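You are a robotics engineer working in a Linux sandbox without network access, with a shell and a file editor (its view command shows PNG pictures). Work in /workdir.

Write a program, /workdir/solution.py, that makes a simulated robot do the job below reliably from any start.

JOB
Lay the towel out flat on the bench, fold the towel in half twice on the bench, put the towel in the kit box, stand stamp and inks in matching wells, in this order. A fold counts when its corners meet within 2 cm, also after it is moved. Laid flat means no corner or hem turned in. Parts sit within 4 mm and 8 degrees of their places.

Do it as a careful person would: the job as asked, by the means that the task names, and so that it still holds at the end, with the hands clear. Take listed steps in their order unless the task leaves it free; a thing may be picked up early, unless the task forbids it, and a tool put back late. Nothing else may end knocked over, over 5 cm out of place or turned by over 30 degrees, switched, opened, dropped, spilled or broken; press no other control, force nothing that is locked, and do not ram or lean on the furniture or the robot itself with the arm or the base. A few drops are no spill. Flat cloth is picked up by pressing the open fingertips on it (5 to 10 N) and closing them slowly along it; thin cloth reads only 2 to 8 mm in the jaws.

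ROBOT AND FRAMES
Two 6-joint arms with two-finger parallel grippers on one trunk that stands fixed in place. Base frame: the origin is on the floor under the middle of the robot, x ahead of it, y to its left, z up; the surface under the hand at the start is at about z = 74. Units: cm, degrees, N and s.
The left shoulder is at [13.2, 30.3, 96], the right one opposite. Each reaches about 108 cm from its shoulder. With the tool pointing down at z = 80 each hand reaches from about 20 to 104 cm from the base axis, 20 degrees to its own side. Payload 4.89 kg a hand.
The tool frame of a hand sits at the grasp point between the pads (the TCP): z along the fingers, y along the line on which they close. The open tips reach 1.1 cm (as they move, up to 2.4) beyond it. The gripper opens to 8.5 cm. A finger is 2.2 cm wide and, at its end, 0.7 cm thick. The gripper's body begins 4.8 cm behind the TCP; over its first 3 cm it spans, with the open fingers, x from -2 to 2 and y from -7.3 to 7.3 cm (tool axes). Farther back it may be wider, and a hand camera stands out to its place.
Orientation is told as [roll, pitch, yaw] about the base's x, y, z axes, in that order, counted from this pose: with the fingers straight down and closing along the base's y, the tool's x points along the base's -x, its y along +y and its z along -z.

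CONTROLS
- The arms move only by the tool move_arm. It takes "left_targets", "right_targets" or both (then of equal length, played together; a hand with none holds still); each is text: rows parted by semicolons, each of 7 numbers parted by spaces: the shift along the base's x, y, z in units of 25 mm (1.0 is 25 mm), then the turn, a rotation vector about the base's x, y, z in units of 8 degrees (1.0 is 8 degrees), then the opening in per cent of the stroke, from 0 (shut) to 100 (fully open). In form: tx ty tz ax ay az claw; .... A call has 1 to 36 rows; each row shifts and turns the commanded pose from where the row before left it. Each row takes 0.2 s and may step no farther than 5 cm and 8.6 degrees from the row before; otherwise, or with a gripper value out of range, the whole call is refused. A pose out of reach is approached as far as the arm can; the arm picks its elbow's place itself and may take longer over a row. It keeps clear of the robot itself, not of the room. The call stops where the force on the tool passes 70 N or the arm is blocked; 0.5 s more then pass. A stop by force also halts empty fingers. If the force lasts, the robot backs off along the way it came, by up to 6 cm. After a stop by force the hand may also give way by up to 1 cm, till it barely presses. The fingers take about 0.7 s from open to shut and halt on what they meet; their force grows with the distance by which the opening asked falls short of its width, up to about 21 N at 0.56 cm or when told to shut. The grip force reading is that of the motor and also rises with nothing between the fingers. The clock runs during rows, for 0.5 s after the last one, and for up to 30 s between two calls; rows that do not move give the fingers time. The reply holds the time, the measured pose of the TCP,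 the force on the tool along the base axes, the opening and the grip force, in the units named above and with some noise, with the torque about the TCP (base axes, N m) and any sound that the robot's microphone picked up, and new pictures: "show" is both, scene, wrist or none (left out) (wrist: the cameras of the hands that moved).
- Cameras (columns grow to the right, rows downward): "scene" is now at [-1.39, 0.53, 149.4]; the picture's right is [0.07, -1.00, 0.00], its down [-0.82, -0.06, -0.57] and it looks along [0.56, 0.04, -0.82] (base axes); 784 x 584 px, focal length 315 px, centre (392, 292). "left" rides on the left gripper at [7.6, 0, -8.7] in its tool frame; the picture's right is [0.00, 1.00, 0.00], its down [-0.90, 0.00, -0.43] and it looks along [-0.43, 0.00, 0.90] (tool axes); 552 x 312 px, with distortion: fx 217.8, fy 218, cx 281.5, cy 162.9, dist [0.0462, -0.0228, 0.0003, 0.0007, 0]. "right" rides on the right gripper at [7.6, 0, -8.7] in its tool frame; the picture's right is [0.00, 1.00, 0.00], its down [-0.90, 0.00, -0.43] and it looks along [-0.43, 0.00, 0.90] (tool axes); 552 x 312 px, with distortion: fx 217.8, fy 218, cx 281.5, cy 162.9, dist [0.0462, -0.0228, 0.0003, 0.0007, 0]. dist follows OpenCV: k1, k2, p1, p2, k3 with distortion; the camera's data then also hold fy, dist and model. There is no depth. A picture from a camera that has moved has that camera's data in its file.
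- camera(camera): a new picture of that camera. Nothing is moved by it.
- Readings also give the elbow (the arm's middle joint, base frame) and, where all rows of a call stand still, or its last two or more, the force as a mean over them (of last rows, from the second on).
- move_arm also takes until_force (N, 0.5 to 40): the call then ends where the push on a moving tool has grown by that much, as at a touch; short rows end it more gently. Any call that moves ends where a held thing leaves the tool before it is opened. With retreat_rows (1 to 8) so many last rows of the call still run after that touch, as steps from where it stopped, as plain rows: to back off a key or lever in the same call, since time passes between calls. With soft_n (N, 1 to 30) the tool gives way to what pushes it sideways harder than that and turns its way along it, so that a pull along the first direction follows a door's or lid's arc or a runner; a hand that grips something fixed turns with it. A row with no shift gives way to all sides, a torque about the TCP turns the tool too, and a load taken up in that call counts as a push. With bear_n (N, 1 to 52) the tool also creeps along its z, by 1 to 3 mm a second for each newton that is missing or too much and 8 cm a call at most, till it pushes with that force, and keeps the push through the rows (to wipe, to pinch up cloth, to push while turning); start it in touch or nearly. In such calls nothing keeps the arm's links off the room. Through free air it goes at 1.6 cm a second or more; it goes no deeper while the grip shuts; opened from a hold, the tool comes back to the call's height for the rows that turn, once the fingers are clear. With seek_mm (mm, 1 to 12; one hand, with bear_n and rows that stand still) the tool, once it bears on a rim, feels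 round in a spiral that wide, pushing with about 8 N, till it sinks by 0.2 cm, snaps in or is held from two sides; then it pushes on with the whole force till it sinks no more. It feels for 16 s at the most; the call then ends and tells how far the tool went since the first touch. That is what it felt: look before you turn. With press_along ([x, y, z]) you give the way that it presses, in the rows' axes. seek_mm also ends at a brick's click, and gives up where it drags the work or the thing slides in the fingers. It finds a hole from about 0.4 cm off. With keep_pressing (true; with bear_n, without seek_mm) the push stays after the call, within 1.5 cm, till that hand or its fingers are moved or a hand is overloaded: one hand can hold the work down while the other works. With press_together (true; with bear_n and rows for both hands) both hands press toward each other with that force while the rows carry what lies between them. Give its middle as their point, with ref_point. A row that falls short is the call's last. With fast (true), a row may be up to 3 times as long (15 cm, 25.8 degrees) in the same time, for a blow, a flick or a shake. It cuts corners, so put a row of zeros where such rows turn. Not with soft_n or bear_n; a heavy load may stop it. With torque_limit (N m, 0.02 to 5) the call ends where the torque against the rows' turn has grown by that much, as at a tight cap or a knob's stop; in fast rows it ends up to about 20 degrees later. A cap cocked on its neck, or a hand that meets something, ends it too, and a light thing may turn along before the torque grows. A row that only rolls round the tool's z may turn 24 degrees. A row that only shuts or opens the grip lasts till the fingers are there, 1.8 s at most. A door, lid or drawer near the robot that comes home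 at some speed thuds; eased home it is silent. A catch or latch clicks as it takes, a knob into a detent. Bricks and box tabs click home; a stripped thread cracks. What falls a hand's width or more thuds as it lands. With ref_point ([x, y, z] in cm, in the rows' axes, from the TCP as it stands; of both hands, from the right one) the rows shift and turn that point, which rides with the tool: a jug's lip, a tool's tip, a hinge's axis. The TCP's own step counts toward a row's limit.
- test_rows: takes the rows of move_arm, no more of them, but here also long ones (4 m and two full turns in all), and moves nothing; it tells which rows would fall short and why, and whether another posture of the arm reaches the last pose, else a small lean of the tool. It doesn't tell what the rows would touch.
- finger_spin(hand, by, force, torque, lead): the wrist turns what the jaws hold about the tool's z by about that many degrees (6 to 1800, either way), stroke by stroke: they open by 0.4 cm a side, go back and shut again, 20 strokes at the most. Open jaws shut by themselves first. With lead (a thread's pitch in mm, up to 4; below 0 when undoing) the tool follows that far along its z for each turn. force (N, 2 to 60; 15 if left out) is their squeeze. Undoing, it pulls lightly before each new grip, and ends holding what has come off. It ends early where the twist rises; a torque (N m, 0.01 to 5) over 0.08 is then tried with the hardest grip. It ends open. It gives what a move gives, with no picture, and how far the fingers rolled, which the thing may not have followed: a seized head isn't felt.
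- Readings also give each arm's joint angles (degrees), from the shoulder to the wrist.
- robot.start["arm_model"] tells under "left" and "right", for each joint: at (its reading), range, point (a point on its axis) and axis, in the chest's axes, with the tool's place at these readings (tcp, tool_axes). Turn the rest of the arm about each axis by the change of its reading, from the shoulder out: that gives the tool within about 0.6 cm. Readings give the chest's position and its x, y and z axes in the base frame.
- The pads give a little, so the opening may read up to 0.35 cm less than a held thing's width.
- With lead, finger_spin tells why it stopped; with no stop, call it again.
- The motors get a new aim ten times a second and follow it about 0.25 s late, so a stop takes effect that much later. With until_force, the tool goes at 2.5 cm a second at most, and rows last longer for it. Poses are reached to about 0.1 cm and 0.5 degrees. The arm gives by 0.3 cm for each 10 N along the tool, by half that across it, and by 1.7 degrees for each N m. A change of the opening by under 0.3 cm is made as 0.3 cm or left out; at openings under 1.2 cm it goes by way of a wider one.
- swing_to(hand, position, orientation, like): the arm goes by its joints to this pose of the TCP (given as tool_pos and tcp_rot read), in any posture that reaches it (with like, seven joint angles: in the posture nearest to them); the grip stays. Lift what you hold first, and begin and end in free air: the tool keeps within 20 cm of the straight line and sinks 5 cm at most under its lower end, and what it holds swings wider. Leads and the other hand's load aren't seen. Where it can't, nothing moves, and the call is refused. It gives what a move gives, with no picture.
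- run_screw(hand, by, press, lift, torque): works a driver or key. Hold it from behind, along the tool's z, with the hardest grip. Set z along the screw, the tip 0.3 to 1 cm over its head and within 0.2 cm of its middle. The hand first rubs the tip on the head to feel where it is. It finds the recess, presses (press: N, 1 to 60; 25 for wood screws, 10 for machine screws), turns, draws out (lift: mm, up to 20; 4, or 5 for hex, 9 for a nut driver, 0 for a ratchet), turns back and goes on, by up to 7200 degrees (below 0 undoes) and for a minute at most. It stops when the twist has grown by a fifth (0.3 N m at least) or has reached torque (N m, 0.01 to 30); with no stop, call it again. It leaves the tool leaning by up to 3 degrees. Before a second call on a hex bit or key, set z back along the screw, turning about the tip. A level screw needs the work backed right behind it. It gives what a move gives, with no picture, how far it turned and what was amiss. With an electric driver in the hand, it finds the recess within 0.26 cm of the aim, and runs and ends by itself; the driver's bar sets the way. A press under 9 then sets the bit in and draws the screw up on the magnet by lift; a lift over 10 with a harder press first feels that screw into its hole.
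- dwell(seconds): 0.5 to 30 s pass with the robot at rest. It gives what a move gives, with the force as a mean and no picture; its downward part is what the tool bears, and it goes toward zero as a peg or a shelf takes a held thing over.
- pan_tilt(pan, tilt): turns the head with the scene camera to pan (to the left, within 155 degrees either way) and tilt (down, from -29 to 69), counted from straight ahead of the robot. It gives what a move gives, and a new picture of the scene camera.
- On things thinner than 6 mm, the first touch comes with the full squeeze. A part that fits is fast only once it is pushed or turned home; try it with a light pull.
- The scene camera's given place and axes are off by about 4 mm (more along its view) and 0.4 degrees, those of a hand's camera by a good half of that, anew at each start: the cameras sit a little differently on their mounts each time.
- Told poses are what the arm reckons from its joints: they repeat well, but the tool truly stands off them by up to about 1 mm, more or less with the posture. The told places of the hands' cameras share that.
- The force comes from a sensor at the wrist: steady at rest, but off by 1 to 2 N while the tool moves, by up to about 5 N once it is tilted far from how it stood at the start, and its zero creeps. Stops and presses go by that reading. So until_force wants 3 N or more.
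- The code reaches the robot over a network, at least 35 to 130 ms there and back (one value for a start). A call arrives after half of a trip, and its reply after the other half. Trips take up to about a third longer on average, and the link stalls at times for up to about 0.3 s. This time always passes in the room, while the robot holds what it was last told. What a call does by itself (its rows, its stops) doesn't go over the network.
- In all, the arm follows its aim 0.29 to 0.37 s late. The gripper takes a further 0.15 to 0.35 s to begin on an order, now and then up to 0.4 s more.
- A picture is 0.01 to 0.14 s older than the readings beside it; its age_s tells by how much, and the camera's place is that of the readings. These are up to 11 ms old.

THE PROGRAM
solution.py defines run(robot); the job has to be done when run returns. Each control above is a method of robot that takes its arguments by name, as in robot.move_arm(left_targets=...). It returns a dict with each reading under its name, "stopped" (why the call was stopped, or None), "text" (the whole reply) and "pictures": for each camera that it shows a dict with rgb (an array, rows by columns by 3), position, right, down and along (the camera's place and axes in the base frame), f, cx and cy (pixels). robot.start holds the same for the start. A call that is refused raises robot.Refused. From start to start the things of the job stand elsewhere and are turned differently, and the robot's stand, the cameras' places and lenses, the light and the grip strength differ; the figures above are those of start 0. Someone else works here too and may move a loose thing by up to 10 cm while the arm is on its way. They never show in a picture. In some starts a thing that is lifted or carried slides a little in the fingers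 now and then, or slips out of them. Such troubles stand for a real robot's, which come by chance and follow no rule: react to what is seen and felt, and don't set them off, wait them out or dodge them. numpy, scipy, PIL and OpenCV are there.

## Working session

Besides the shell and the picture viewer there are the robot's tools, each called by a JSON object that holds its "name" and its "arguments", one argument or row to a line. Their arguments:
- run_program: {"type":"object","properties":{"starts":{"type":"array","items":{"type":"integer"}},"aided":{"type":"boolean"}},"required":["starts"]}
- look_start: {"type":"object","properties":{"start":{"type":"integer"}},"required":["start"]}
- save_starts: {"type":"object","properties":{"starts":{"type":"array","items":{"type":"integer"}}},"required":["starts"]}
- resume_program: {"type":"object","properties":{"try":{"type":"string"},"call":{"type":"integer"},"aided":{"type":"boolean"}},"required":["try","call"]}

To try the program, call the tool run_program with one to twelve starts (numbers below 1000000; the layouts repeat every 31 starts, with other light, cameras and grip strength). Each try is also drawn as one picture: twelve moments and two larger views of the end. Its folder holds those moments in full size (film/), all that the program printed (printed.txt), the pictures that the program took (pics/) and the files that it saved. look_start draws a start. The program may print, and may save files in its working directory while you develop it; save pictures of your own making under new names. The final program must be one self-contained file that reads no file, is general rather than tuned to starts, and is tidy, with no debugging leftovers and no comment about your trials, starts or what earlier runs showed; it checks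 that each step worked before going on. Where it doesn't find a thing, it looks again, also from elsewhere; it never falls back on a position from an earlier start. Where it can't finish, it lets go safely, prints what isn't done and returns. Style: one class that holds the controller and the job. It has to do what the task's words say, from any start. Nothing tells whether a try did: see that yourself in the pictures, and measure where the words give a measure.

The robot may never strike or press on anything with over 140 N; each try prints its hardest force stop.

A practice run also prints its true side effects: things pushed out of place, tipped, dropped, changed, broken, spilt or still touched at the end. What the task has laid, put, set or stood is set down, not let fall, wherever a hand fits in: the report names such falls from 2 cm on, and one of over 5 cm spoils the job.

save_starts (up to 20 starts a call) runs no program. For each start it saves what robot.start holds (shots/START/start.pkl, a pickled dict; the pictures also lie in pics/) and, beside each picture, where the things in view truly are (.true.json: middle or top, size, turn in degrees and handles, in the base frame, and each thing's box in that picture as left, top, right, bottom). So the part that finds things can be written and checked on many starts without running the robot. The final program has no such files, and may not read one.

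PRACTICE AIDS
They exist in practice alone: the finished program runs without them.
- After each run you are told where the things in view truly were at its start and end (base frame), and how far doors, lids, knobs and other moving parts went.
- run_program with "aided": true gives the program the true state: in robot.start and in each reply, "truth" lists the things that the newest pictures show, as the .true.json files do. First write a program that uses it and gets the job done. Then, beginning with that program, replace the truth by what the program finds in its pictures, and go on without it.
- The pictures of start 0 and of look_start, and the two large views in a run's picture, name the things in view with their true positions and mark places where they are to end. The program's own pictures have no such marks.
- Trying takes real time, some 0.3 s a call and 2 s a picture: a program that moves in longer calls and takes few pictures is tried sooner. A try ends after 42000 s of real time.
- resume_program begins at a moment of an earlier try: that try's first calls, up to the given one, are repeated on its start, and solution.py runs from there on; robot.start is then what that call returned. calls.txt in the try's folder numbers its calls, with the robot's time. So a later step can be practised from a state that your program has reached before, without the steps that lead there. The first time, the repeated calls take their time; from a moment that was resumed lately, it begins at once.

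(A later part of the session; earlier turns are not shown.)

```bash
cd /workdir; cat src/50_towel_hold.py
```

```text
    # ------------------------------------------------------------------ handling cloth

    def plan_grips(self, tips, bite=BITES[0], held=None):
        """The best way to pinch a tip with each of these hands, beside those `held`; or None."""
        options = {hand: list(self.grips_on(hand, tip, bite)) for hand, tip in tips.items()}
        options.update({hand: [grip] for hand, grip in (held or {}).items()})
        return self.cheapest(options, bite + 0.8)

    def grips_on(self, hand, tip, bite):
        """The ways to pinch a tip that leave the wrist free to turn it as far as planned.

        One finger stands on the cloth and the other sweeps the tip toward it.
        """
        now, hem = self.pose(hand)[3], tip.hem
        for swing in (0, 15, -15, 30, -30, 42, -42):
            out = self.toward(self.heading(tip.out) + swing)
            across, turns, slant = self.leftward(out), np.zeros(2), 0.0
            if hem:
                slant = np.clip(np.degrees(np.arcsin(SIDE[hand] * out @ hem.left)), 0, 60)
                turns += hem.turn + self.wrap(self.heading(hem.out) - self.heading(out))
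                turns[1] += hem.way * SIDE[hand] * slant
            inset = 2.2 * np.sin(np.radians(swing)) * min(abs(swing) / 45, 1)
            middle = tip.point + inset * across - (bite - 0.8) / 2 * out
            for pose in self.stances(hand, middle, out, 2.0, bite + 0.8):
                twist = abs(self.posture(hand, pose).twist + turns).max()
                if twist < WRIST_RANGE:
                    cost = (abs(swing) / 30 + (np.hypot(*pose[4:6]) / 30) ** 2 + twist / 600
                            + abs(pose[3] - now) / 900)
                    yield SimpleNamespace(pose=pose, out=out, bite=bite, cost=cost, tip=tip, slant=slant,
                                          hung_yaw=pose[3] + turns[0], last_yaw=pose[3] + turns[1])

    def was_laid(self, tip):
        return any(self.gap(tip.point, place) < 6.5 for place in self.laid)

    def stances(self, hand, middle, out, roll, opening, ways=(1,)):
        """The poses that set both fingertips on the bench round a point, one further `out`.

        They lean across the jaws, away from the arm's base (way 1) or toward it (way -1).
        """
        feet = middle + np.outer((-1, 0, 1), (opening / 2 + 0.4) * out)
        if self.footing(feet) < 1.7:
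            return
        outward = self.leftward(out)
        outward *= np.sign(outward @ (middle - self.arms[hand].base[:2]))
        for yaw, way in product(self.heading(out) + np.array([-90, 90]), ways):
            lean, across = 0 if way > 0 else 7, way * outward
            while lean < MAX_LEAN:
                heel = min(lean / 12, 1.0) * across
                pose = self.at(middle + heel, BENCH_Z, yaw, lean * across - roll * out)
                easy = self.comfortable(hand, self.shifted(pose, z=BENCH_Z + 2))
                if easy and self.headroom(pose, opening) > 0.5:
                    yield self.unwound(hand, pose)
                lean += 7 if easy or way < 0 or not lean else 2

    def close_up(self, grips):
        """For each hand, a closer look at the tip that it is about to pinch."""
        poses = {hand: self.viewpoint(hand, grip.tip.point - grip.tip.out, 22, [grip.pose[3]])
                 for hand, grip in grips.items()}
        self.travel(poses, over=BENCH_Z + 8, opening=STROKE)
        return {hand: self.same_tip(self.silhouette([self.picture(hand)], grip.tip.point, 13, 0.07),
                                    grip.tip) for hand, grip in grips.items()}

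    def same_tip(self, shape, tip, within=4.0):
        """A tip seen before, moved to where a closer view shows it."""
        tips = [other for other in (self.tips_of(shape) if shape else [])
                if self.gap(other.point, tip.point) < within and other.out @ tip.out > 0.2]
        if not tips:
            raise RuntimeError("the towel is not where it was")
        same = min(tips, key=lambda other: other.blunt + self.gap(other.point, tip.point) / 3)
        return self.changed(tip, point=same.point, out=tip.out if same.out @ tip.out > 0.85 else same.out)

    def pinch(self, grips, thickness=0.0):
        """Press the open fingertips on the cloth and shut them, the inner one staying in place."""
        self.touch_down({hand: grip.pose for hand, grip in grips.items()},
                        {hand: grip.bite + 0.8 for hand, grip in grips.items()})
        force, rows = (10, 10) if thickness else (8, 7)
        self.stroke({hand: grip.out for hand, grip in grips.items()}, 0.0, force, (4, rows, 3),
                    thickness)
        self.lift(grips, 1.5, step=1.0)

    def touch_down(self, poses, openings):
        """Bring the hands over these poses and lower each until its fingertips rest there."""
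        self.opening.update(openings)
        self.travel({hand: self.shifted(pose, z=BENCH_Z + 2.8) for hand, pose in poses.items()},
                    over=BENCH_Z + 9)
        self.settle(poses)

    def settle(self, poses):
        for hand, pose in poses.items():
            self.move({hand: [self.shifted(pose, z=BENCH_Z - 1.2)]}, step=0.4, ease=1, until_force=3.5)

    def stroke(self, ways, opening, force, timing, thickness=0.0):
        """Bear on the cloth and move the jaws, one finger staying put and one going its way.

        `timing` counts the rows before, during and after the jaws' motion.
        """
        before, during, after = timing
        rows = {}
        for hand, way in ways.items():
            widths = np.linspace(self.opening[hand], opening, during + 1)
            widths = np.pad(widths, (before, after), "edge")
            shifts = widths / 2 - 0.005 * (-1) ** np.arange(len(widths))
            sinking = self.shortening(np.maximum(widths, widths[0]))
            changes = np.column_stack([np.outer(shifts, way), -sinking, 0 * widths,
                                       -np.outer(self.roll_over(thickness, widths), way)])
            rows[hand] = self.rows_along(hand, self.pose(hand) + changes - changes[0])
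            rows[hand][:, 6] = 100 * widths[1:] / STROKE
            self.opening[hand] = opening
        if self.send(rows, bear_n=force)["stopped"] and during > 3:
            self.opening.update({hand: self.width(hand) for hand in ways})
            self.stroke(ways, opening, force, (before, during - 2, after), thickness)

    @staticmethod
    def roll_over(step, opening):
        """The roll that sets the outer fingertip lower than the inner one by this step."""
        return np.minimum(np.degrees(step / (opening + 0.7)), 16 * abs(step))

    @staticmethod
    def shortening(opening):
        """How far the fingertips draw back as the jaws open."""
        return 1.3 * (np.maximum(opening, 0) / STROKE) ** 2.5

    def lift(self, hands, by, **options):
        return self.move({hand: [self.raised(self.pose(hand), by)] for hand in hands}, **options)

    def holding(self):
        return [hand for hand in HANDS if self.opening[hand] == 0 and self.width(hand) > 0.06]

    def carry(self, paths, **options):
        """A move with cloth in the hands, which must still be there afterwards."""
        self.go(paths, **options)
        if set(paths) - set(self.holding()):
            raise RuntimeError("the towel slipped from a hand")

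    def laying_pose(self, hand, point, z, yaw, out):
        """A pose for setting an edge down with the fingers sloping along the cloth."""
        other, now = OTHER[hand], self.posture(hand, self.pose(hand)).twist
        beside = self.shifted(self.risen(other, z), point - self.pose(hand)[:2], z)
        for slope in (35, 28, 20, 10, 0):
            pose = self.leaned(hand, self.at(point, z, yaw, -slope * out))
            twist = now + self.wrap(self.posture(hand, pose).twist - now)
            excess = twist - np.clip(twist, -WRIST_RANGE, WRIST_RANGE)
            pose[3] -= excess
            if (abs(excess) < 12 and not self.posture(hand, pose).cramped
                    and not self.overhang(hand, self.shifted(pose, 2.5 * out))
                    and self.room_between({hand: pose, other: beside}) > ARM_GAP
                    and min(self.headroom(self.shifted(pose, by), 1.6) for by in (0, 2 * out)) > 0.7):
                break
        return pose

    def release(self, outs, draw=3.5):
        """Open the hands and draw them out from under the cloth."""
        self.set_jaws(outs, 1.6)
        poses = {hand: self.pose(hand) for hand in outs}
        self.move({hand: [self.shifted(pose, (draw - 1) * outs[hand], pose[2] + 0.5),
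                          self.shifted(pose, draw * outs[hand], pose[2] + 3),
                          self.at(pose[:2] + draw * outs[hand], BENCH_Z + 8, pose[3])]
                   for hand, pose in poses.items()}, step=2.5)
        self.shake_off(outs)

    def release_corners(self, hem, ahead):
        """Let go of two laid corners; one whose tip is doubled under is left standing."""
        outs = {hand: self.toward(self.pose(hand)[3] + 90) for hand in HANDS}
        outs = {hand: hem.way * np.sign(out @ ahead) * out for hand, out in outs.items()}
        self.laid = [self.pose(hand)[:2] + 1.3 * outs[hand] for hand in HANDS]
        tucked = [hand for hand in HANDS if self.width(hand) > DOUBLED and hem.way == hem.side]
        if tucked:
            self.move({hand: [self.at(self.pose(hand)[:2] + 0.7 * outs[hand], BENCH_Z + 0.5,
                                      self.pose(hand)[3])] for hand in tucked})
        self.release({hand: out * (hand not in tucked) for hand, out in outs.items()})

    def shake_off(self, hands):
        """Open wide before rising, so that no cloth stays draped on a finger."""
        self.set_jaws(hands, STROKE)
        self.lift(hands, 5)

    def put_down(self):
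        """Lower whatever cloth is held onto the bench and take the hands away."""
        poses = {hand: self.pose(hand) for hand in self.holding()}
        if any(pose[2] > BENCH_Z + (20 if self.elbow_room(pose[:2]) > 22 else 5) for pose in poses.values()):
            self.heap(max(poses, key=self.width))
        elif poses:
            self.move({hand: [self.shifted(pose, z=max(self.ground(pose, 3.0), BENCH_Z) + 3)]
                       for hand, pose in poses.items()}, step=3.0)
        self.set_jaws(HANDS, 3.0)
        self.move({hand: [self.risen(hand, BENCH_Z + 8)] for hand in HANDS})
        self.shake_off(HANDS)

    def heap(self, hand):
        """Carry the towel in one hand to the nearest free part of the bench, and lower it there."""
        pose, points = self.risen(hand, BENCH_Z + 52), self.bench.grid.points[..., :2]
        cost = np.linalg.norm(points - pose[:2], axis=2)
        cost += 9 * np.maximum(16 - np.minimum(self.bench.clear, self.bench.inside), 0)
        for arm in (self.arms["left"], self.arms[hand]):
            cost += 9 * np.maximum(abs(np.linalg.norm(points - arm.base[:2], axis=2) - 65) - 25, 0)
        self.towel_near = points.reshape(-1, 2)[cost.argmin()]
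        path = [pose, *(self.at(self.towel_near, z, pose[3]) for z in (pose[2], BENCH_Z + 4))]
        self.set_jaws([OTHER[hand]], STROKE)
        self.make_way(hand, path)
        self.move({hand: path}, step=3.0, ease=6)

    # ------------------------------------------------------------------ laying the towel flat

    def lay_flat(self):
        """Work on the towel until its outline is the whole rectangle, and give that outline.

        What is folded on top is scooped outward; what is tucked under comes on top when the
        towel is turned over.
        """
        areas, tolerance = [], 0.95
        for _ in range(30):
            try:
                shape = self.find_towel()
                if self.lies_open(shape):
                    shape, flat = self.smooth_out(shape, tolerance)
                    if flat:
                        return self.square_up(shape)
                    tolerance = min(tolerance + 0.05, 1.3)
                areas.append(shape.area)
                stuck = len(areas) > 4 and max(areas[-4:]) < 1.03 * max(areas[:-4])
                pairs = [] if stuck and shape.area < 0.9 * TOWEL_AREA else self.likely_pairs(shape)
                if (pairs and pairs[0].doubt < 3 and not self.best_pair(pairs[:1])
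                        and any(self.tug(shape, tip) for tip in pairs[0].ends)):
                    continue
                grips = self.best_pair(pairs)
                if grips:
                    self.spread(grips)
                else:
                    areas = []
                    self.draw_out(shape)
            except RuntimeError:
                self.put_down()
        raise RuntimeError("the towel would not lie flat")

    def lies_open(self, shape):
        sides, corners = self.misfit(shape, TOWEL_SHORT, TOWEL_LONG)
        return sides < 3.6 and corners < 4.2

    def draw_out(self, shape):
        """Take the likeliest corner in the left hand and trail the towel out from it."""
        def cost(grip):
            return (grip.tip.angle / 30 + 0.3 * grip.cost + 2 * self.misses_at(grip.tip)
                    - self.gap(grip.tip.point, shape.centre) / 8)

        grips = [grip for tip in self.tips_of(shape) if self.clearance(tip.point) > 1.5
                 for grip in self.grips_on("left", tip, BITES[0])]
        if grips:
            self.take({"left": min(grips, key=cost)}, (3.4, 4.2, 5.4))
            self.trail()
        else:
            self.fetch(shape)

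    def fetch(self, shape):
        """Take the towel by its middle and set it down where its corners can be got at."""
        grips = [SimpleNamespace(hand=hand, pose=pose, out=out, bite=6.0)
                 for hand in HANDS for out in self.toward(np.arange(0, 180, 30)).T
                 for pose in self.stances(hand, shape.centre, out, 0.0, 6.8)]
        grip = min(grips, key=lambda grip: np.hypot(*grip.pose[4:6]) + abs(grip.pose[3]) / 30, default=None)
        if grip is None:
            raise RuntimeError("the towel is out of reach")
        self.make_way(grip.hand, [grip.pose, self.raised(grip.pose, 45)])
        self.pinch({grip.hand: grip})
        self.lift([grip.hand], 45, step=3.0)
        self.put_down()

    def misses_at(self, tip):
        return sum(self.gap(tip.point, point) < 3 for point in self.misses)

    def take(self, grips, bites=BITES):
        """Look closely and pinch, again where a hand gets no firm hold.  Gives the grips made."""
        held = {}
        for bite in bites:
            self.misses += [grip.tip.point for hand, grip in grips.items() if hand not in held]
            tips = self.close_up({hand: grip for hand, grip in grips.items() if hand not in held})
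            grips = self.plan_grips(tips, bite, held) or self.plan_grips(
                {hand: self.changed(tip, point=tip.point - tip.out) for hand, tip in tips.items()}, bite, held)
            if grips is None:
                self.misses += 3 * [tip.point for tip in tips.values()]
                break
            self.pinch({hand: grips[hand] for hand in tips})
            held = {hand: grip for hand, grip in grips.items() if self.width(hand) > FIRM}
            if len(held) == len(grips):
                self.misses = []
                return grips
            self.release({hand: grip.out for hand, grip in grips.items() if hand not in held})
        raise RuntimeError("a corner could not be pinched")

    def trail(self):
        """Let the towel hang from the left hand, then lay it in a line toward the right one."""
        def merit(line):
            spans = {hand: np.linalg.norm(line - arm.base[:2], axis=1)
                     for hand, arm in self.arms.items()}
            room = np.minimum(self.clearance(line), self.on_bench(line) + 1) - TRAIL_WIDTHS
            return 0.25 * self.gap(line[0], line[-1]) + min(
                2, room.min(), 90 - spans["left"][0], 95 - spans["left"][-1], 95 - spans["right"][-1])

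        heads = [self.on_site(ahead, left) for ahead in (-9, -4, 1, 6) for left in (-29, -25, -21)]
        ways = [length * self.toward(self.site.angle + turn)
                for turn in (90, 80, 100, 70, 110, 60, 50) for length in (57, 52, 46)]
        tail, *_, head = max((np.linspace(head + way, head, len(TRAIL_WIDTHS))
                              for way in ways for head in heads), key=merit)
        start = self.pose("left")
        yaw = start[3] + np.clip(self.wrap(self.heading(head - tail) + 90 - start[3], 180), -60, 60)
        yaw = np.clip(yaw, -130, 110)
        high = BENCH_Z + TOWEL_DIAGONAL + 8
        rise = [self.shifted(start, z=high), self.at(tail, high, yaw), self.at(tail, high - 8, yaw)]
        self.make_way("left", rise + [self.at(head, BENCH_Z + 1.5, yaw)])
        self.carry({"left": rise}, step=4.0, ease=6)
        self.carry({"left": [self.at(head, BENCH_Z + 1.5, yaw)]}, step=3.0, ease=5)
        self.release({"left": self.unit(head - tail)})
        self.towel_near, self.laid = self.site.centre, [head]

    def plan_pair(self, tips, way):
        """Grips on the two ends of what may be a hem, to lay it near or far; or None."""
        left = self.unit(tips["left"].point - tips["right"].point)
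        ahead = -self.leftward(left)
        side = FAR if (tips["left"].out + tips["right"].out) @ ahead > 0 else NEAR
        hem = SimpleNamespace(left=left, out=side * ahead, side=side, way=way,
                              turn=self.wrap(self.heading(self.site.left) - self.heading(left)))
        return self.plan_grips({hand: self.changed(tip, hem=hem) for hand, tip in tips.items()})

    def doubt(self, shape, first, second):
        """How unlikely two tips are to be the ends of a long hem or, less useful, of a diagonal."""
        span, share = self.gap(first.point, second.point), shape.area / TOWEL_AREA
        beside = (shape.outline - first.point) @ self.leftward(self.unit(second.point - first.point))
        as_hem = (max(TOWEL_LONG - 4 - span, 3 * (span - TOWEL_LONG - 0.5), 0) / 4
                  + max(min(beside.max(), -beside.min()) - 3, 0) / (16 if share > 0.5 else 6)
                  + 1.6 * (0.7 - self.runs_with_weave(shape, first.point, second.point))
                  + 2 * (share < 0.33))
        as_diagonal = 1.7 + 2 * (share > 0.5) + max(TOWEL_DIAGONAL - 7 - span, 0) / 4
        return min(as_hem, as_diagonal) + sum(0.8 * tip.blunt + 0.2 * self.misses_at(tip)
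                                              for tip in (first, second))

    def likely_pairs(self, shape):
        """Pairs of tips to spread the towel by, the most promising first; rather not those just laid."""
        pairs, wide_open = [], shape.area > 0.65 * TOWEL_AREA
        for ends in combinations([tip for tip in self.tips_of(shape) if tip.angle < 147], 2):
            first, second = (tip.point for tip in ends)
            if (self.gap(first, second) > TOWEL_SHORT + 3
                    or wide_open and abs((first - second) @ self.site.left) > TOWEL_SHORT - 2):
                nearness = (shape.centre - (first + second) / 2) @ self.site.ahead
                doubt = self.doubt(shape, *ends) + wide_open * nearness / 20
                pairs.append(SimpleNamespace(ends=ends, doubt=doubt + 1.5 * all(map(self.was_laid, ends))))
        return sorted(pairs, key=lambda pair: pair.doubt)

    def best_pair(self, pairs):
        """Grips on the most promising pair of tips that the hands can take; or None."""
        best, least = None, 4.5
        for pair in pairs:
            for left, right in permutations(pair.ends):
                if pair.doubt > least or self.unit(left.point - right.point) @ self.site.left < -0.2:
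                    continue
                grips = self.plan_pair({"left": left, "right": right}, NEAR)
                if grips:
                    cost = pair.doubt + 0.1 * sum(grip.cost for grip in grips.values())
                    if cost < least:
                        best, least = grips, cost
        return best

    def tug(self, shape, tip):
        """Draw a tip toward the site if no hand has room or reach for it.  True if that was done."""
        reach = min(self.gap(tip.point, arm.base) for arm in self.arms.values())
        if (self.elbow_room(tip.point + tip.out) > 3 and reach < 95) or self.misses_at(tip) > 1:
            return False
        self.misses.append(tip.point)
        way = self.unit(self.site.centre - tip.point)
        for depth, share, hand in product((13, 9), (0.0, 0.5, 1.0), HANDS):
            track = tip.point + depth * self.unit((1 - share) * way - share * tip.out) + np.outer((0, 6), way)
            if (cv2.pointPolygonTest(np.float32(shape.outline), tuple(track[0]), True) > 3
                    and self.elbow_room(track).min() > 3 and self.shove({hand: track})):
                return True
        return False

    def tauten(self, most, shares):
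        """Draw the hands apart until the cloth pulls.  Gives the span at which it is just taut."""
        across = (self.pose("left") - self.pose("right"))[:2]
        extra = most * self.unit(across) - across
        self.move({hand: [self.shifted(self.pose(hand), SIDE[hand] * share * extra)]
                   for hand, share in shares.items()},
                  step=0.4 * max(shares.values()) ** 1.5, ease=1, until_force=3)
        return self.gap(*map(self.pose, HANDS)) - 1.2

    def spread(self, grips):
        """Hang the towel from two corners, pull it taut, and lay it on the site."""
        grips = self.take(grips)
        hem, starts = grips["left"].tip.hem, {hand: self.pose(hand) for hand in HANDS}
        span = self.gap(*starts.values()) - 1.5
        aside, paths = min(span - TOWEL_LONG + 5, 0) / 2, {}
        for hand, grip in grips.items():
            hung = self.at(self.on_site(0, aside + SIDE[hand] * span / 2), BENCH_Z, grip.hung_yaw)
            paths[hand] = self.arc(starts[hand], hung, ((0.2, 20), (1, TOWEL_SHORT + 4)))
        self.carry(paths, step=3.5, ease=6)
        span = self.tauten(TOWEL_DIAGONAL, {"left": 1.0, "right": 0.0})
        if self.holding() == ["left"] or (span < TOWEL_SHORT and len(self.holding()) == 2):
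            self.set_jaws(["right"], STROKE)
            self.trail()
            return
        berth = self.berth(grips, span)
        self.fling(grips, span, berth)
        for hand, grip in grips.items():
            places = berth.middle + SIDE[hand] * np.outer(np.arange(span / 2, 12, -0.5), berth.left)
            out = -self.toward(self.heading(berth.ahead) - SIDE[hand] * grip.slant)
            place = next((place for place in places if self.elbow_room(place + 3 * out) > 2.6), places[-1])
            last = self.laying_pose(hand, place, BENCH_Z + 1.0, grip.last_yaw + berth.turn, out)
            free = self.clearance(np.linspace(self.pose(hand), last, 12)[4:]).min() > 2.0
            paths[hand] = self.arc(self.pose(hand), last, ((0.89, 3.0) if free else (1, 8.0), (1, 1.0)))
        self.carry(paths, step=2.5, ease=3)
        self.release_corners(hem, berth.ahead)
        self.towel_near = self.site.centre
        if span < TOWEL_LONG and hem.side == FAR:
            self.iron([SimpleNamespace(point=place, size=1.0, out=self.unit(SIDE[hand] * berth.left - berth.ahead))
                       for hand, place in zip(HANDS, self.laid)])

    def berth(self, grips, span):
        """Where to lay the line between the hands: a hem on the site, a diagonal where it has room."""
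        def placed(drop, turn=0, ahead=0, left=0):
            angle = self.site.angle + turn
            return SimpleNamespace(middle=self.on_site(ahead, left) + (PAD_SHORT - drop) * self.toward(angle),
                                   ahead=self.toward(angle), left=self.toward(angle + 90), turn=turn, drop=drop)

        def trouble(berth):
            margins = []
            for hand, grip in grips.items():
                tips = berth.middle + [SIDE[hand] * (span / 2 + 2.5) * berth.left,
                                       SIDE[hand] * 9 * berth.left + berth.drop * berth.ahead]
                twist = self.posture(hand, self.at(tips[0], BENCH_Z, 0.0)).twist + grip.last_yaw + berth.turn
                margins += [*self.elbow_room(tips) - 4, (WRIST_RANGE - abs(twist)) / 2,
                            *0.6 * (102 - np.linalg.norm(tips - self.arms[hand].base[:2], axis=1))]
            return np.exp(-0.6 * np.array(margins)).sum() + abs(berth.turn) / 60

        if span < TOWEL_LONG:
            return placed(TOWEL_SHORT - 2.2)
        return min((placed(TOWEL_AREA / TOWEL_DIAGONAL, *change)
                    for change in product(range(-28, 15, 7), range(-6, 10, 3), range(-6, 10, 3))), key=trouble)

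    def fling(self, grips, span, berth):
        """Swing the hanging towel out and back down, so that its free hem lands trailing."""
        reach = min(berth.drop + 6.5, self.bench.depth - 8 - berth.middle @ self.bench.back)
        paths = {}
        for hand, grip in grips.items():
            place = berth.middle + reach * berth.ahead + SIDE[hand] * (span - 0.6) / 2 * berth.left
            farthest = self.allowed(hand, self.at(place, BENCH_Z + berth.drop + 4.3, grip.hung_yaw + berth.turn))
            paths[hand] = [self.raised(self.shifted(farthest, ahead * berth.ahead), up) for ahead, up in FLING]
        self.carry({hand: path[:1] for hand, path in paths.items()}, step=3.0, ease=5)
        self.play({hand: self.pose(hand) + path[1:] - path[0] for hand, path in paths.items()},
                  [1] * (len(FLING) - 1), fast=True)
```

```bash
cd /workdir; cat dev/z.py dev/v.py dev/gaps.py dev/k.sh; cat dev/harness.py; cat dev/x.py dev/y.py; cat dev/saved.py | cut -c1-200; cat dev/save.py
```

```text
@guarded
def run(j):
    P=j.robot.start['pictures']['scene']['position']; D=np.linalg.norm(np.array(KEYS)-P,axis=1); j.var=int(D.argmin() if D.min()<.03 else abs(P[0])*100+.5)%len(VARS); log('>> VAR',j.var); exec(VARS[j.var][1],globals())
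    j.survey(); log('>> @site',j.site.centre,j.site.angle)
    try:
        j.phase=''; shape=j.lay_flat(); log('>> FLAT',j.n,'%d'%j.state['time']); folds(j,shape)
    except RuntimeError as e: log('>> ERR',j.n,str(e)[:100])
    except Late: log('>> ERR late')
class Late(Exception): pass
def _limited(self,*a):
    if not self.phase and self.state['time']>FLAT_BY: raise Late()
FLAT_BY=230
around('find_towel',_limited)
around('stroke',None,lambda j,r,w,*a:j.phase in('bx',) and [j.picture(h) for h in HANDS])
def _skew(j,s,*a):
    b=j.box_round(s); k=C_(j)
    if b: log('>> SKEW',j.n,'seen %+.1f %+.1f'%(j.gap(*b.corners[[0,2]])-58.49,j.gap(*b.corners[[1,3]])-58.49),'true %+.1f %+.1f'%(j.gap(k[0],k[2])-58.49,j.gap(k[1],k[3])-58.49),'top %.1f'%(j.truth['towel']['top_z']-74),'miss',F_(b.missing))
around('scan',None,_skew)
def _lifted(j,r,poses,way):
    if j.phase!='f2': return
    a,b=poses
    j.go({h:[j.shifted(poses[h],z=79)] for h in HANDS},step=1.); j.picture(b); log('>> LIFTED',j.n,b,j.width(b),j.width(a))
around('pinch_ridge',None,_lifted)
_so=Dev.smooth_out
Dev.smooth_out=lambda j,s,t:_so(j,s,max(t,LAX))
LAX=0
Dev.limit=760
FLAT_BY=450
LAX=1.4; FLAT_BY=370
VARS=[('','CREASE_BITES.update({2:%s,4:%s})'%v) for v in ((2.3,5.3),(2.0,3.8),(2.0,5.3),(2.3,3.8))]
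KEYS=[[-0.22, 0.33, 151.11], [-1.1, 0.49, 149.77], [-0.96, 0.75, 149.97], [-0.99, -2.21, 150.33], [-1.4, 0.65, 149.4], [-1.06, 1.16, 149.91], [0.12, 0.57, 151.89], [-1.02, 0.34, 149.86], [-0.78, -0.2, 150.17], [-0.72, 0.23, 150.26], [-0.73, 0.86, 150.2], [-0.24, 0.43, 151.09]]

Dev.phase=''; ROUGH_TOLERANCE=STRIP_TOLERANCE=PAD_TOLERANCE=9; Dev.inner=None
F_=lambda v:' '.join('%4.1f'%x for x in v)
def C_(j): return np.array(j.truth['towel']['own_corners'])
def K_(j,tag):
    if 'towel' not in j.truth: return
    k=C_(j); p=j.plan; c=p.crease
    if j.phase=='f1':
        w=j.toward(p.berth.heading); A=np.array([[*w,0],[*j.leftward(w),0],[0,0,1]]); D=(k[::-1]-k)[j.inner]; s=str(r1(D@A.T)).replace(' ',''); D=D[None]
    else:
        k=k[j.order]; D=k[:,None]-k[None]; m=(j.pose('left')+j.pose('right'))/2
        if tag=='hang': u=j.unit((j.pose('left')-m)[:2]); q=np.c_[m[2]-k[:,2],abs((k[:,:2]-m[:2])@u)+8.6]
        else:
            o,w=(c.middle,j.toward(c.heading)) if tag in('pin','start') else (p.berth.end,j.toward(p.berth.heading)); q=abs((k[:,:2]-o)@np.c_[w,j.leftward(w)])+[0,8.6]
        d=q-q.mean(0); d=q-q[1:3].mean(0); s='len %s out %s at %s'%(F_(d[:,0]),F_(d[:,1]),F_(q[1:3].mean(0)))+(' z '+F_(k[:,2]-74.1) if tag!='hang' else '')
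    log('>> K',j.phase+'.'+tag,j.n,s,'| %.1f/%.1f'%(np.linalg.norm(D[...,:2],axis=2).max(),np.linalg.norm(D,axis=2).max()),'| top',round(j.truth['towel']['top_z']-74,1),'w',*[j.width(h) for h in HANDS])
    if tag=='see' and np.linalg.norm(D[...,:2],axis=2).max()>3.2: j.bad=True
def around(name,pre=None,post=None):
    f=getattr(Dev,name)
    def wrapper(self,*a,**k):
        if pre: pre(self,*a)
        r=f(self,*a,**k)
        if post: post(self,r,*a)
        return r
    setattr(Dev,name,wrapper)
I_=lambda v:str(np.round(v).astype(int).tolist()).replace(' ','')
def _pick(j,p,grasp):
    c=p.crease; j.phase={1:'f1',2:'f2',4:'bx'}[c.layers]; j.plan=p; j.leg=0; H=p.holds
    log('>> PLAN '+{OVER_BRINK:'brink',OVER_WALL:'wall',WITH_SWING:'swing'}.get(p.berth.profile,'down')+' %s>%s c%.1f sense %d/%d span %.1f drop %.1f'%(r1([*c.middle,c.heading]),I_([*p.berth.end,p.berth.heading]),p.cost,p.sense,c.sense,c.span,c.drop),*[I_([H[0][h].turn,H[0][h].lean,H[-1][h].lean,H[-1][h].tilt]) for h in HANDS])
    if 'towel' in j.truth:
        j.picture('scene'); under=(C_(j)[:,:2]-c.middle)@j.toward(c.heading)*p.sense>0
        if c.layers==1: j.inner=under
        if c.layers==2: j.order=[int(np.argmax((j.inner==i)&(under==b))) for i,b in((0,1),(1,1),(1,0),(0,0))]; K_(j,'start')
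around('pick_up',_pick,lambda j,*a:j.phase!='f1' and K_(j,'pin'))
def _post(j,*a):
    if j.phase in('f2','bx') and j.leg==0: K_(j,'hang')
    j.leg=1
around('carry',None,_post)
def _seen(j,s,*a):
    j.bad=False; K_(j,'see'); b=j.box_round(s); j.keep('shape%03d'%j.n,dict(tag=j.phase,outline=s.outline,cut=s.cut,truth=j.truth.get('towel'),end=j.plan.berth.end,heading=j.plan.berth.heading))
    if b: log('>> V',j.phase,j.n,'sides',F_(b.sides),'miss',F_(b.missing),'stray %.1f'%b.stray,'area %.0f'%s.area,'cut',s.cut.sum(),*(['depth %.1f'%j.depth_in_bay(s.outline).min()] if j.phase=='bx' else []))
    if j.bad: raise RuntimeError('truly bad')
around('checked',_seen)
def folds(j,shape):
    j.call('pan_tilt',pan=j.heading(j.site.centre+j.box.centre),tilt=48.)
    j.box_towel(j.fold_across(j.fold_lengthwise(shape))); log('>> BOXED',j.n,round(j.state['time']))
for d in /workdir/runs/$1_start*; do echo "== ${d##*start}"; grep -E "^>> (${2:-VAR|PLAN|K |LIFTED|ERR|FLAT})" $d/log.txt | cut -c4-170 | awk '{k=$1" "$2; if(k=="K f1.see"&&!s++)next; print}' | sed 's/  */ /g'; done

import builtins, pickle, time, sys, traceback
np.set_printoptions(precision=1, suppress=True, linewidth=200)
def log(*a):
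    with open('log.txt','a') as f: builtins.print(*a,file=f)
def r1(v): return np.round(np.asarray(v,float),1).tolist()
class Dev(KitJob):
    def __init__(self, robot):
        super().__init__(robot); self.n=0; self.truth={}; self.t0=time.time(); self.note(robot.start,'start')
    def note(self,r,control):
        for t in r.get('truth') or []: self.truth[t['name']+('_top' if 'top' in t else '')]=t
        with open('states.pkl','ab') as f: pickle.dump((self.n,control,{k:v for k,v in self.state.items() if k not in('pictures','truth')},dict(self.truth),dict(self.mount_error)),f)
    limit=1000
    def call(self, control, **kw):
        if self.state['time']-self.robot.start['time']>self.limit: raise TimeoutError('late')
        names=[f.name for f in traceback.extract_stack()[:-1] if f.name not in('call','send','move','go','run','<module>','<dictcomp>','<listcomp>','picture','wrapper') and hasattr(self,f.name)]
        try: r=super().call(control,**kw)
        except self.robot.Refused as e:
            log('REFUSED',control,'/'.join(names),str(e)[:200]); raise
        self.n+=1; self.note(r,control); s=self.state
        hands=[h for h in HANDS if h+'_targets' in kw]
        log(f"{self.n} t{s['time']:.0f} r{time.time()-self.t0:.0f}",'/'.join(names[-3:]),kw.get('camera',''),*[f"{h[0]}{r1(self.pose(h))} F{r1(s[h+'_force'])} w{s[h+'_grip_width']}".replace(', ',',') for h in hands],(r.get('stopped') or '')[:90] if hands else '')
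        if 'seek_mm' in kw: log('   ',[l for l in r['text'].split('\n') if 'touch' in l or 'felt' in l or 'drag' in l])
        if getattr(self,'watch',None) and hands: t=self.truth[self.watch]; log('      ',t['centre'],t['yaw'],t['tilt'],self.truth['kit box']['centre'],self.truth['kit box']['yaw'],np.round(self.pose('right'),2).tolist(),s['right_torque'])
        return r
    def tw(self,tag=''):
        t=self.truth.get('towel')
        if t: log('   TOWEL',tag,str(t['own_corners']).replace(', ',','),t['lies_open'],t['top_z'])
    def keep(self,name,obj):
        pickle.dump(obj,open(name+'.pkl','wb'))
def guarded(f):
    def run(robot):
        j=Dev(robot)
        try: f(j)
        except Exception: log(traceback.format_exc()); print('EXC',traceback.format_exc().split(chr(10))[-2][-90:])
    return run
def traced(name):
    f=getattr(KitJob,name)
    def wrapper(self,*a,**k):
        self.keep('ctx%03d'%self.n,{x:v for x,v in vars(self).items() if x in('bench','box','box_home','parts','site','towel_near','mount_error','done','laid','wood_seen')}) if name in('find_towel',) else None
        n0=self.n
        try: r=f(self,*a,**k)
        except RuntimeError as e: log('>>',name,'FAILED at',self.n,str(e)[:90]); raise
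        if name in('find_towel','scan'):
            b=self.box_round(r); t=self.truth.get('towel',{})
            if b and t and r.area>1400:
                K=np.array(t['own_corners']); W=self.unit(np.roll(b.corners,-1,0)-b.corners); o=[]
                for i,c in enumerate(b.corners):
                    k=K[np.linalg.norm(K[:,:2]-c,axis=1).argmin()]; o.append(r1([(k[:2]-c)@W[i],-(k[:2]-c)@W[i-1],k[2]-74.1,b.missing[i]]))
                log('>> CORN',name,self.n,str(o).replace(' ',''))
            log('>> SEEN',self.n,'area',round(r.area/16.27),'true',t.get('lies_open'),*([b.sides,b.missing,round(b.stray,1)] if b else []),'Z',*([np.array(t['own_corners'])[:,2]-74.1,np.linalg.norm(np.diff(np.array(t['own_corners']+t['own_corners'][:1])[:,:2],axis=0),axis=1)] if t else []))
            self.draw(r,f'v{self.n:03d}')
        elif name=='pinch':
            K=np.array(self.truth['towel']['own_corners']) if 'towel' in self.truth else np.zeros((1,3)); out=[]
            for h,g in a[0].items():
                d=K-self.pose(h)[:3]; i=np.linalg.norm(d,axis=1).argmin()
                out+=[h[0],'w',self.width(h),'c%d'%i,np.array([d[i,:2]@g.out,d[i,:2]@self.leftward(g.out),d[i,2]]),'lean',round(np.hypot(*g.pose[4:6])),'sl',round(getattr(g,'slant',0)),'sw',round(self.wrap(self.heading(g.out)-self.heading(getattr(g,'tip',g).out)))]
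            log('>> pinch',self.n,*out)
        elif name in('release','put_down'): self.tw()
        if name=='iron_at': log('>> SCOOP',n0,self.n,*[f"{h[0]} {r1(f.flaw.point)} {round(self.heading(f.out))} {f.flaw.size:.1f}".replace(', ',',') for h,f in a[0].items()],'passes',None)
        if name=='spread': log('>> spread',self.n,'side',a[0]['left'].tip.hem.side,'way',a[0]['left'].tip.hem.way)
        if name=='tauten': log('>> span',round(r,1))
        if name in('trail','put_down','slide'): log('>>',name,'done',self.n)
        return r
    setattr(Dev,name,wrapper)
for name in('find_towel','pinch','release','spread','draw_out','trail','put_down','slide','iron_at','scan','tauten'): traced(name)
def _sil(self,pictures,*a):
    self.last=pictures; return KitJob.silhouette(self,pictures,*a)
def _draw(self,shape,name):
    g=self.grid_around(shape.centre,36,0.2,74.25); W=0; I=0
    for p in self.last:
        rgb,v=self.sample(p,g.points); ray=g.points-p.position; w=(v*(ray[...,2]**2/(ray**2).sum(2))**16)[...,None]; W=W+w; I=I+w*rgb
    im=np.clip(I/(W+1e-30),0,255).astype(np.uint8)[::-1,::-1,::-1].copy()
    px=lambda p:tuple(int(round(v)) for v in (len(im)-1-(np.asarray(p)[:2]-g.origin)/g.cell)[::-1])
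    for p,c in zip(shape.outline[::4],shape.cut[::4]): cv2.circle(im,px(p),0,(0,0,255) if c else (0,255,0))
    for t in self.tips_of(shape):
        if t.angle<140: cv2.putText(im,str(round(t.angle)),px(t.point+3*t.out+[-1,2]),0,.35,(0,0,160))
    for i,c in enumerate(self.truth.get('towel',{}).get('own_corners',[])): cv2.circle(im,px(c),3,(255,0,255))
    cv2.putText(im,name,(3,12),0,.45,(0,0,0)); cv2.imwrite(name+'.png',im)
Dev.silhouette=_sil; Dev.draw=_draw
def resumed(f):
    """for resume_program: finds the earlier try by its start state and restores the job's memory"""
    def run(robot):
        import zlib,base64
        saved=pickle.loads(zlib.decompress(base64.b64decode(SAVED)))
        key=min(saved,key=lambda k:abs(saved[k][0]['time']-robot.start['time'])*0.05+np.linalg.norm(np.subtract(saved[k][0]['left_tool_pos'],robot.start['left_tool_pos']))+np.linalg.norm(np.subtract(saved[k][0]['right_tool_pos'],robot.start['right_tool_pos'])))
        st,ctx=saved[key]
        robot.start.setdefault('arm_model',st['arm_model'])
        for k,v in st.items(): robot.start.setdefault(k,v)
        j=Dev(robot); vars(j).update(ctx); j.key=key; j.box_home=ctx.get('box_home',j.box.centre); log('>> resumed',key)
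        j.bench.grid=j.grid(ROOM,0.5,BENCH_Z); j.bench.inside=np.minimum(np.float32(j.bench.inside),j.bench.grid.points[...,0]-20); j.bench.clear=np.float32(j.bench.clear)
        for h in HANDS:
            if j.width(h)<1: j.opening[h]=0.0
        try: f(j)
        except Exception: log(traceback.format_exc()); print('EXC',traceback.format_exc().split(chr(10))[-2][-90:])
    return run
def gaps(j,tag):
    if 'towel' not in j.truth: return
    K=np.array(j.truth['towel']['own_corners']); d=lambda a,b:round(float(np.linalg.norm(K[a]-K[b])),1)
    A=np.array([[*j.site.ahead,0],[*j.site.left,0],[0,0,1]]); low=K[:,2].argmin()
    log('>> GAP',tag,j.n,'03/12',d(0,3),d(1,2),*(['01/23',d(0,1),d(2,3),'02/13',d(0,2),d(1,3),str(r1((K-[*K[low,:2],74.1])@A.T)).replace(' ','')] if d(0,1)<25 else [r1(A@(K[0]-K[3])),r1(A@(K[1]-K[2]))]),'top',round(j.truth['towel']['top_z']-74,1))
AGAIN=400
@guarded
def run(j):
    j.survey(); log('>> @site',j.site.centre,j.site.angle)
    try:
        while j.state['time']<AGAIN:
            j.phase=''; shape=j.lay_flat(); log('>> FLAT',j.n,'%d'%j.state['time'])
            try: folds(j,shape)
            except RuntimeError as e:
                log('>> ERR',j.n,str(e)[:100]); j.phase=''; j.put_down()
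    except Late: log('>> ERR late')
    for name in('stamp',*INKS):
        n=j.n
        try: j.seat(name); j.done.append(name); r='ok'
        except RuntimeError as e: r=str(e)[:80]
        t=[v for k,v in j.truth.items() if name in k][0]; b=j.truth['kit box']; d=np.subtract(t['centre'],b['centre'])[:2]; u=j.toward(b['yaw']+90)
        log('>> PART',name,n,j.n,'%d'%j.state['time'],r,'off %.2f %.2f'%(d@u-dict(stamp=11,red=5.2,yellow=-.2,green=-5.5,blue=-10.9)[name],d@j.leftward(u)+10.87),t['centre'][2],t['tilt'],round(j.wrap(t['yaw']-b['yaw'],90)))
class Late(Exception): pass
def _limited(self,*a):
    if self.state['time']>(800 if self.phase else 620): raise Late()
around('find_towel',_limited)
Dev.limit=1100
AGAIN=400
@guarded
def run(j):
    j.survey(); log('>> @site',j.site.centre,j.site.angle)
    try:
        while j.state['time']<AGAIN:
            j.phase=''; shape=j.lay_flat(); log('>> FLAT',j.n,'%d'%j.state['time'])
            try: folds(j,shape)
            except RuntimeError as e:
                log('>> ERR',j.n,str(e)[:100]); j.phase=''; j.put_down()
    except Late: log('>> ERR late')
class Late(Exception): pass
def _limited(self,*a):
    if not self.phase and self.state['time']>520: raise Late()
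around('find_towel',_limited)
around('stroke',None,lambda j,r,w,*a:j.phase in('f2','bx') and [j.picture(h) for h in w])
Dev.limit=800
SAVED=b'eNrsvQ9wHPd159mSKRlRGO3Ex/NifVxlolJpEYXRjmWuAjO02CIpEQQGQM+g/yBenjSUCBlSKHJCQTbsZbxdPlqGdTgHqyAOVsVVTbxcHeOwdLM+ngrR0dKYpmVYpuURxfKifDzXRNG5cI7Wi3gZF87L9d7v/V7/un/9Z2Z6QMwAA7zftyyTMz3gTHd/8N77
# usage: save.py run:call ...  -> dev/saved.py
import sys,pickle,glob,zlib,base64,numpy as np
sys.path.insert(0,'dev'); from t5 import recs
out={}
for a in sys.argv[1:]:
    run,n=a.split(':'); n=int(n)
    st=[r for r in recs('runs/'+run) if r[0]==n][0][2]
    fs=sorted(glob.glob(f'runs/{run}/ctx*.pkl')); f=([f for f in fs if int(f[-7:-4])<=n] or fs[:1])[-1]
    c=pickle.load(open(f,'rb')); b=c['bench']; b.grid=None; b.inside=np.float16(np.round(b.inside*8)/8); b.clear=np.float16(np.round(b.clear*8)/8)
    out[a]=(st,c)
open('dev/saved.py','w').write('SAVED=%r\n'%base64.b64encode(zlib.compress(pickle.dumps(out),9)))
```

```bash
cd /workdir; for b in src_bak_104 src_bak_125 src_bak_133 src_bak_139; do echo "== $b"; grep -A1 -hE "def (pinch|gather|fold_|hook|scoop|grip|clamp|take)[a-z_]*\(" $b/60_fold.py | grep -v '^--' | cut -c1-150; done; ls -t dev | head -50 | tr '\n' ' '; ls runs/142_start201 | grep -v -E "^(v|ctx|shape)" | head -20
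```

```text
== src_bak_104
    def fold_lengthwise(self, shape):
        """Fold the flat towel into a long strip.  Gives the crease for the second fold."""
    def fold_across(self, crease):
        """Fold the strip in half.  Gives the crease to carry it by."""
    def pinch_ridge(self, poses, way, opening=RIDGE_OPENING):
        """Press the open fingertips on the cloth and gather it up between them."""
    def pinch_crease(self, poses, way):
        """Pin all four layers down with one finger, and sweep the crease up to it with the other."""
    def pinch_ruck(self, poses, way):
        """Pinch up both layers of a halved towel; grip anew where they are not shut flat in the jaws."""
== src_bak_125
    def fold_lengthwise(self, shape):
        """Fold the flat towel into a long strip.  Gives the crease for the second fold."""
    def fold_across(self, crease):
        """Fold the strip in half.  Gives the crease to carry it by."""
    def pinch_ridge(self, poses, _):
        self.gather(poses, RIDGE_OPENING, 0.0)
    def gather(self, poses, opening, rest):
        """Press the open fingertips on the cloth and push it up between them."""
    def pinch_crease(self, poses, way):
        """Pin all four layers down with one finger, and sweep the crease up to it with the other."""
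    def pinch_ruck(self, poses, way):
        """Gather both layers of a halved towel into a tall loop, and shut the jaws on its foot.
== src_bak_133
    def fold_lengthwise(self, shape):
        """Fold the flat towel into a long strip.  Gives the crease for the second fold."""
    def fold_across(self, crease):
        """Fold the strip in half.  Gives the crease to carry it by."""
    def pinch_ridge(self, poses, _):
        self.gather(poses, RIDGE_OPENING, 0.0)
    def gather(self, poses, opening, rest):
        """Press the open fingertips on the cloth and push it up between them."""
    def pinch_crease(self, poses, way):
        """Pin all four layers down with one finger, and sweep the crease up to it with the other."""
    def pinch_ruck(self, poses, way):
        """Gather both layers of a halved towel into a tall loop, and shut the jaws on its foot.
== src_bak_139
    def fold_lengthwise(self, shape):
        """Fold the flat towel into a long strip.  Gives the crease for the second fold."""
    def fold_across(self, crease):
        """Fold the strip in half.  Gives the crease to carry it by."""
    def pinch_ridge(self, poses, _):
        self.gather(poses, RIDGE_OPENING, 0.0)
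    def gather(self, poses, opening, rest):
        """Press the open fingertips on the cloth and push it up between them."""
    def pinch_crease(self, poses, way):
        """Pin all four layers down with one finger, and sweep the crease up to it with the other."""
    def pinch_ruck(self, poses, way):
        """Gather both layers of a halved towel into a tall loop, and shut the jaws on its foot.
core.py v.py keys.py z.py mont.py k.sh off.py q.py zoom.py saved.py st.py y.py gaps.py b.py build.sh lc.py b.sh bx.py lq.py q.sh w.sh p.py top.py pad.py r.py sm.py x.py harness.py lp.sh ps.py sk.py hc.py g2.py v2.sh sc.py v.sh cr.py vs.py ly.py f2.py sp2.py zm.py sp.py mk.py slip.py f4.py rz2.py rl.sh x3.py byc2.py calls.txt
film
film.png
log.txt
pics
printed.txt
solution.py
states.pkl
```

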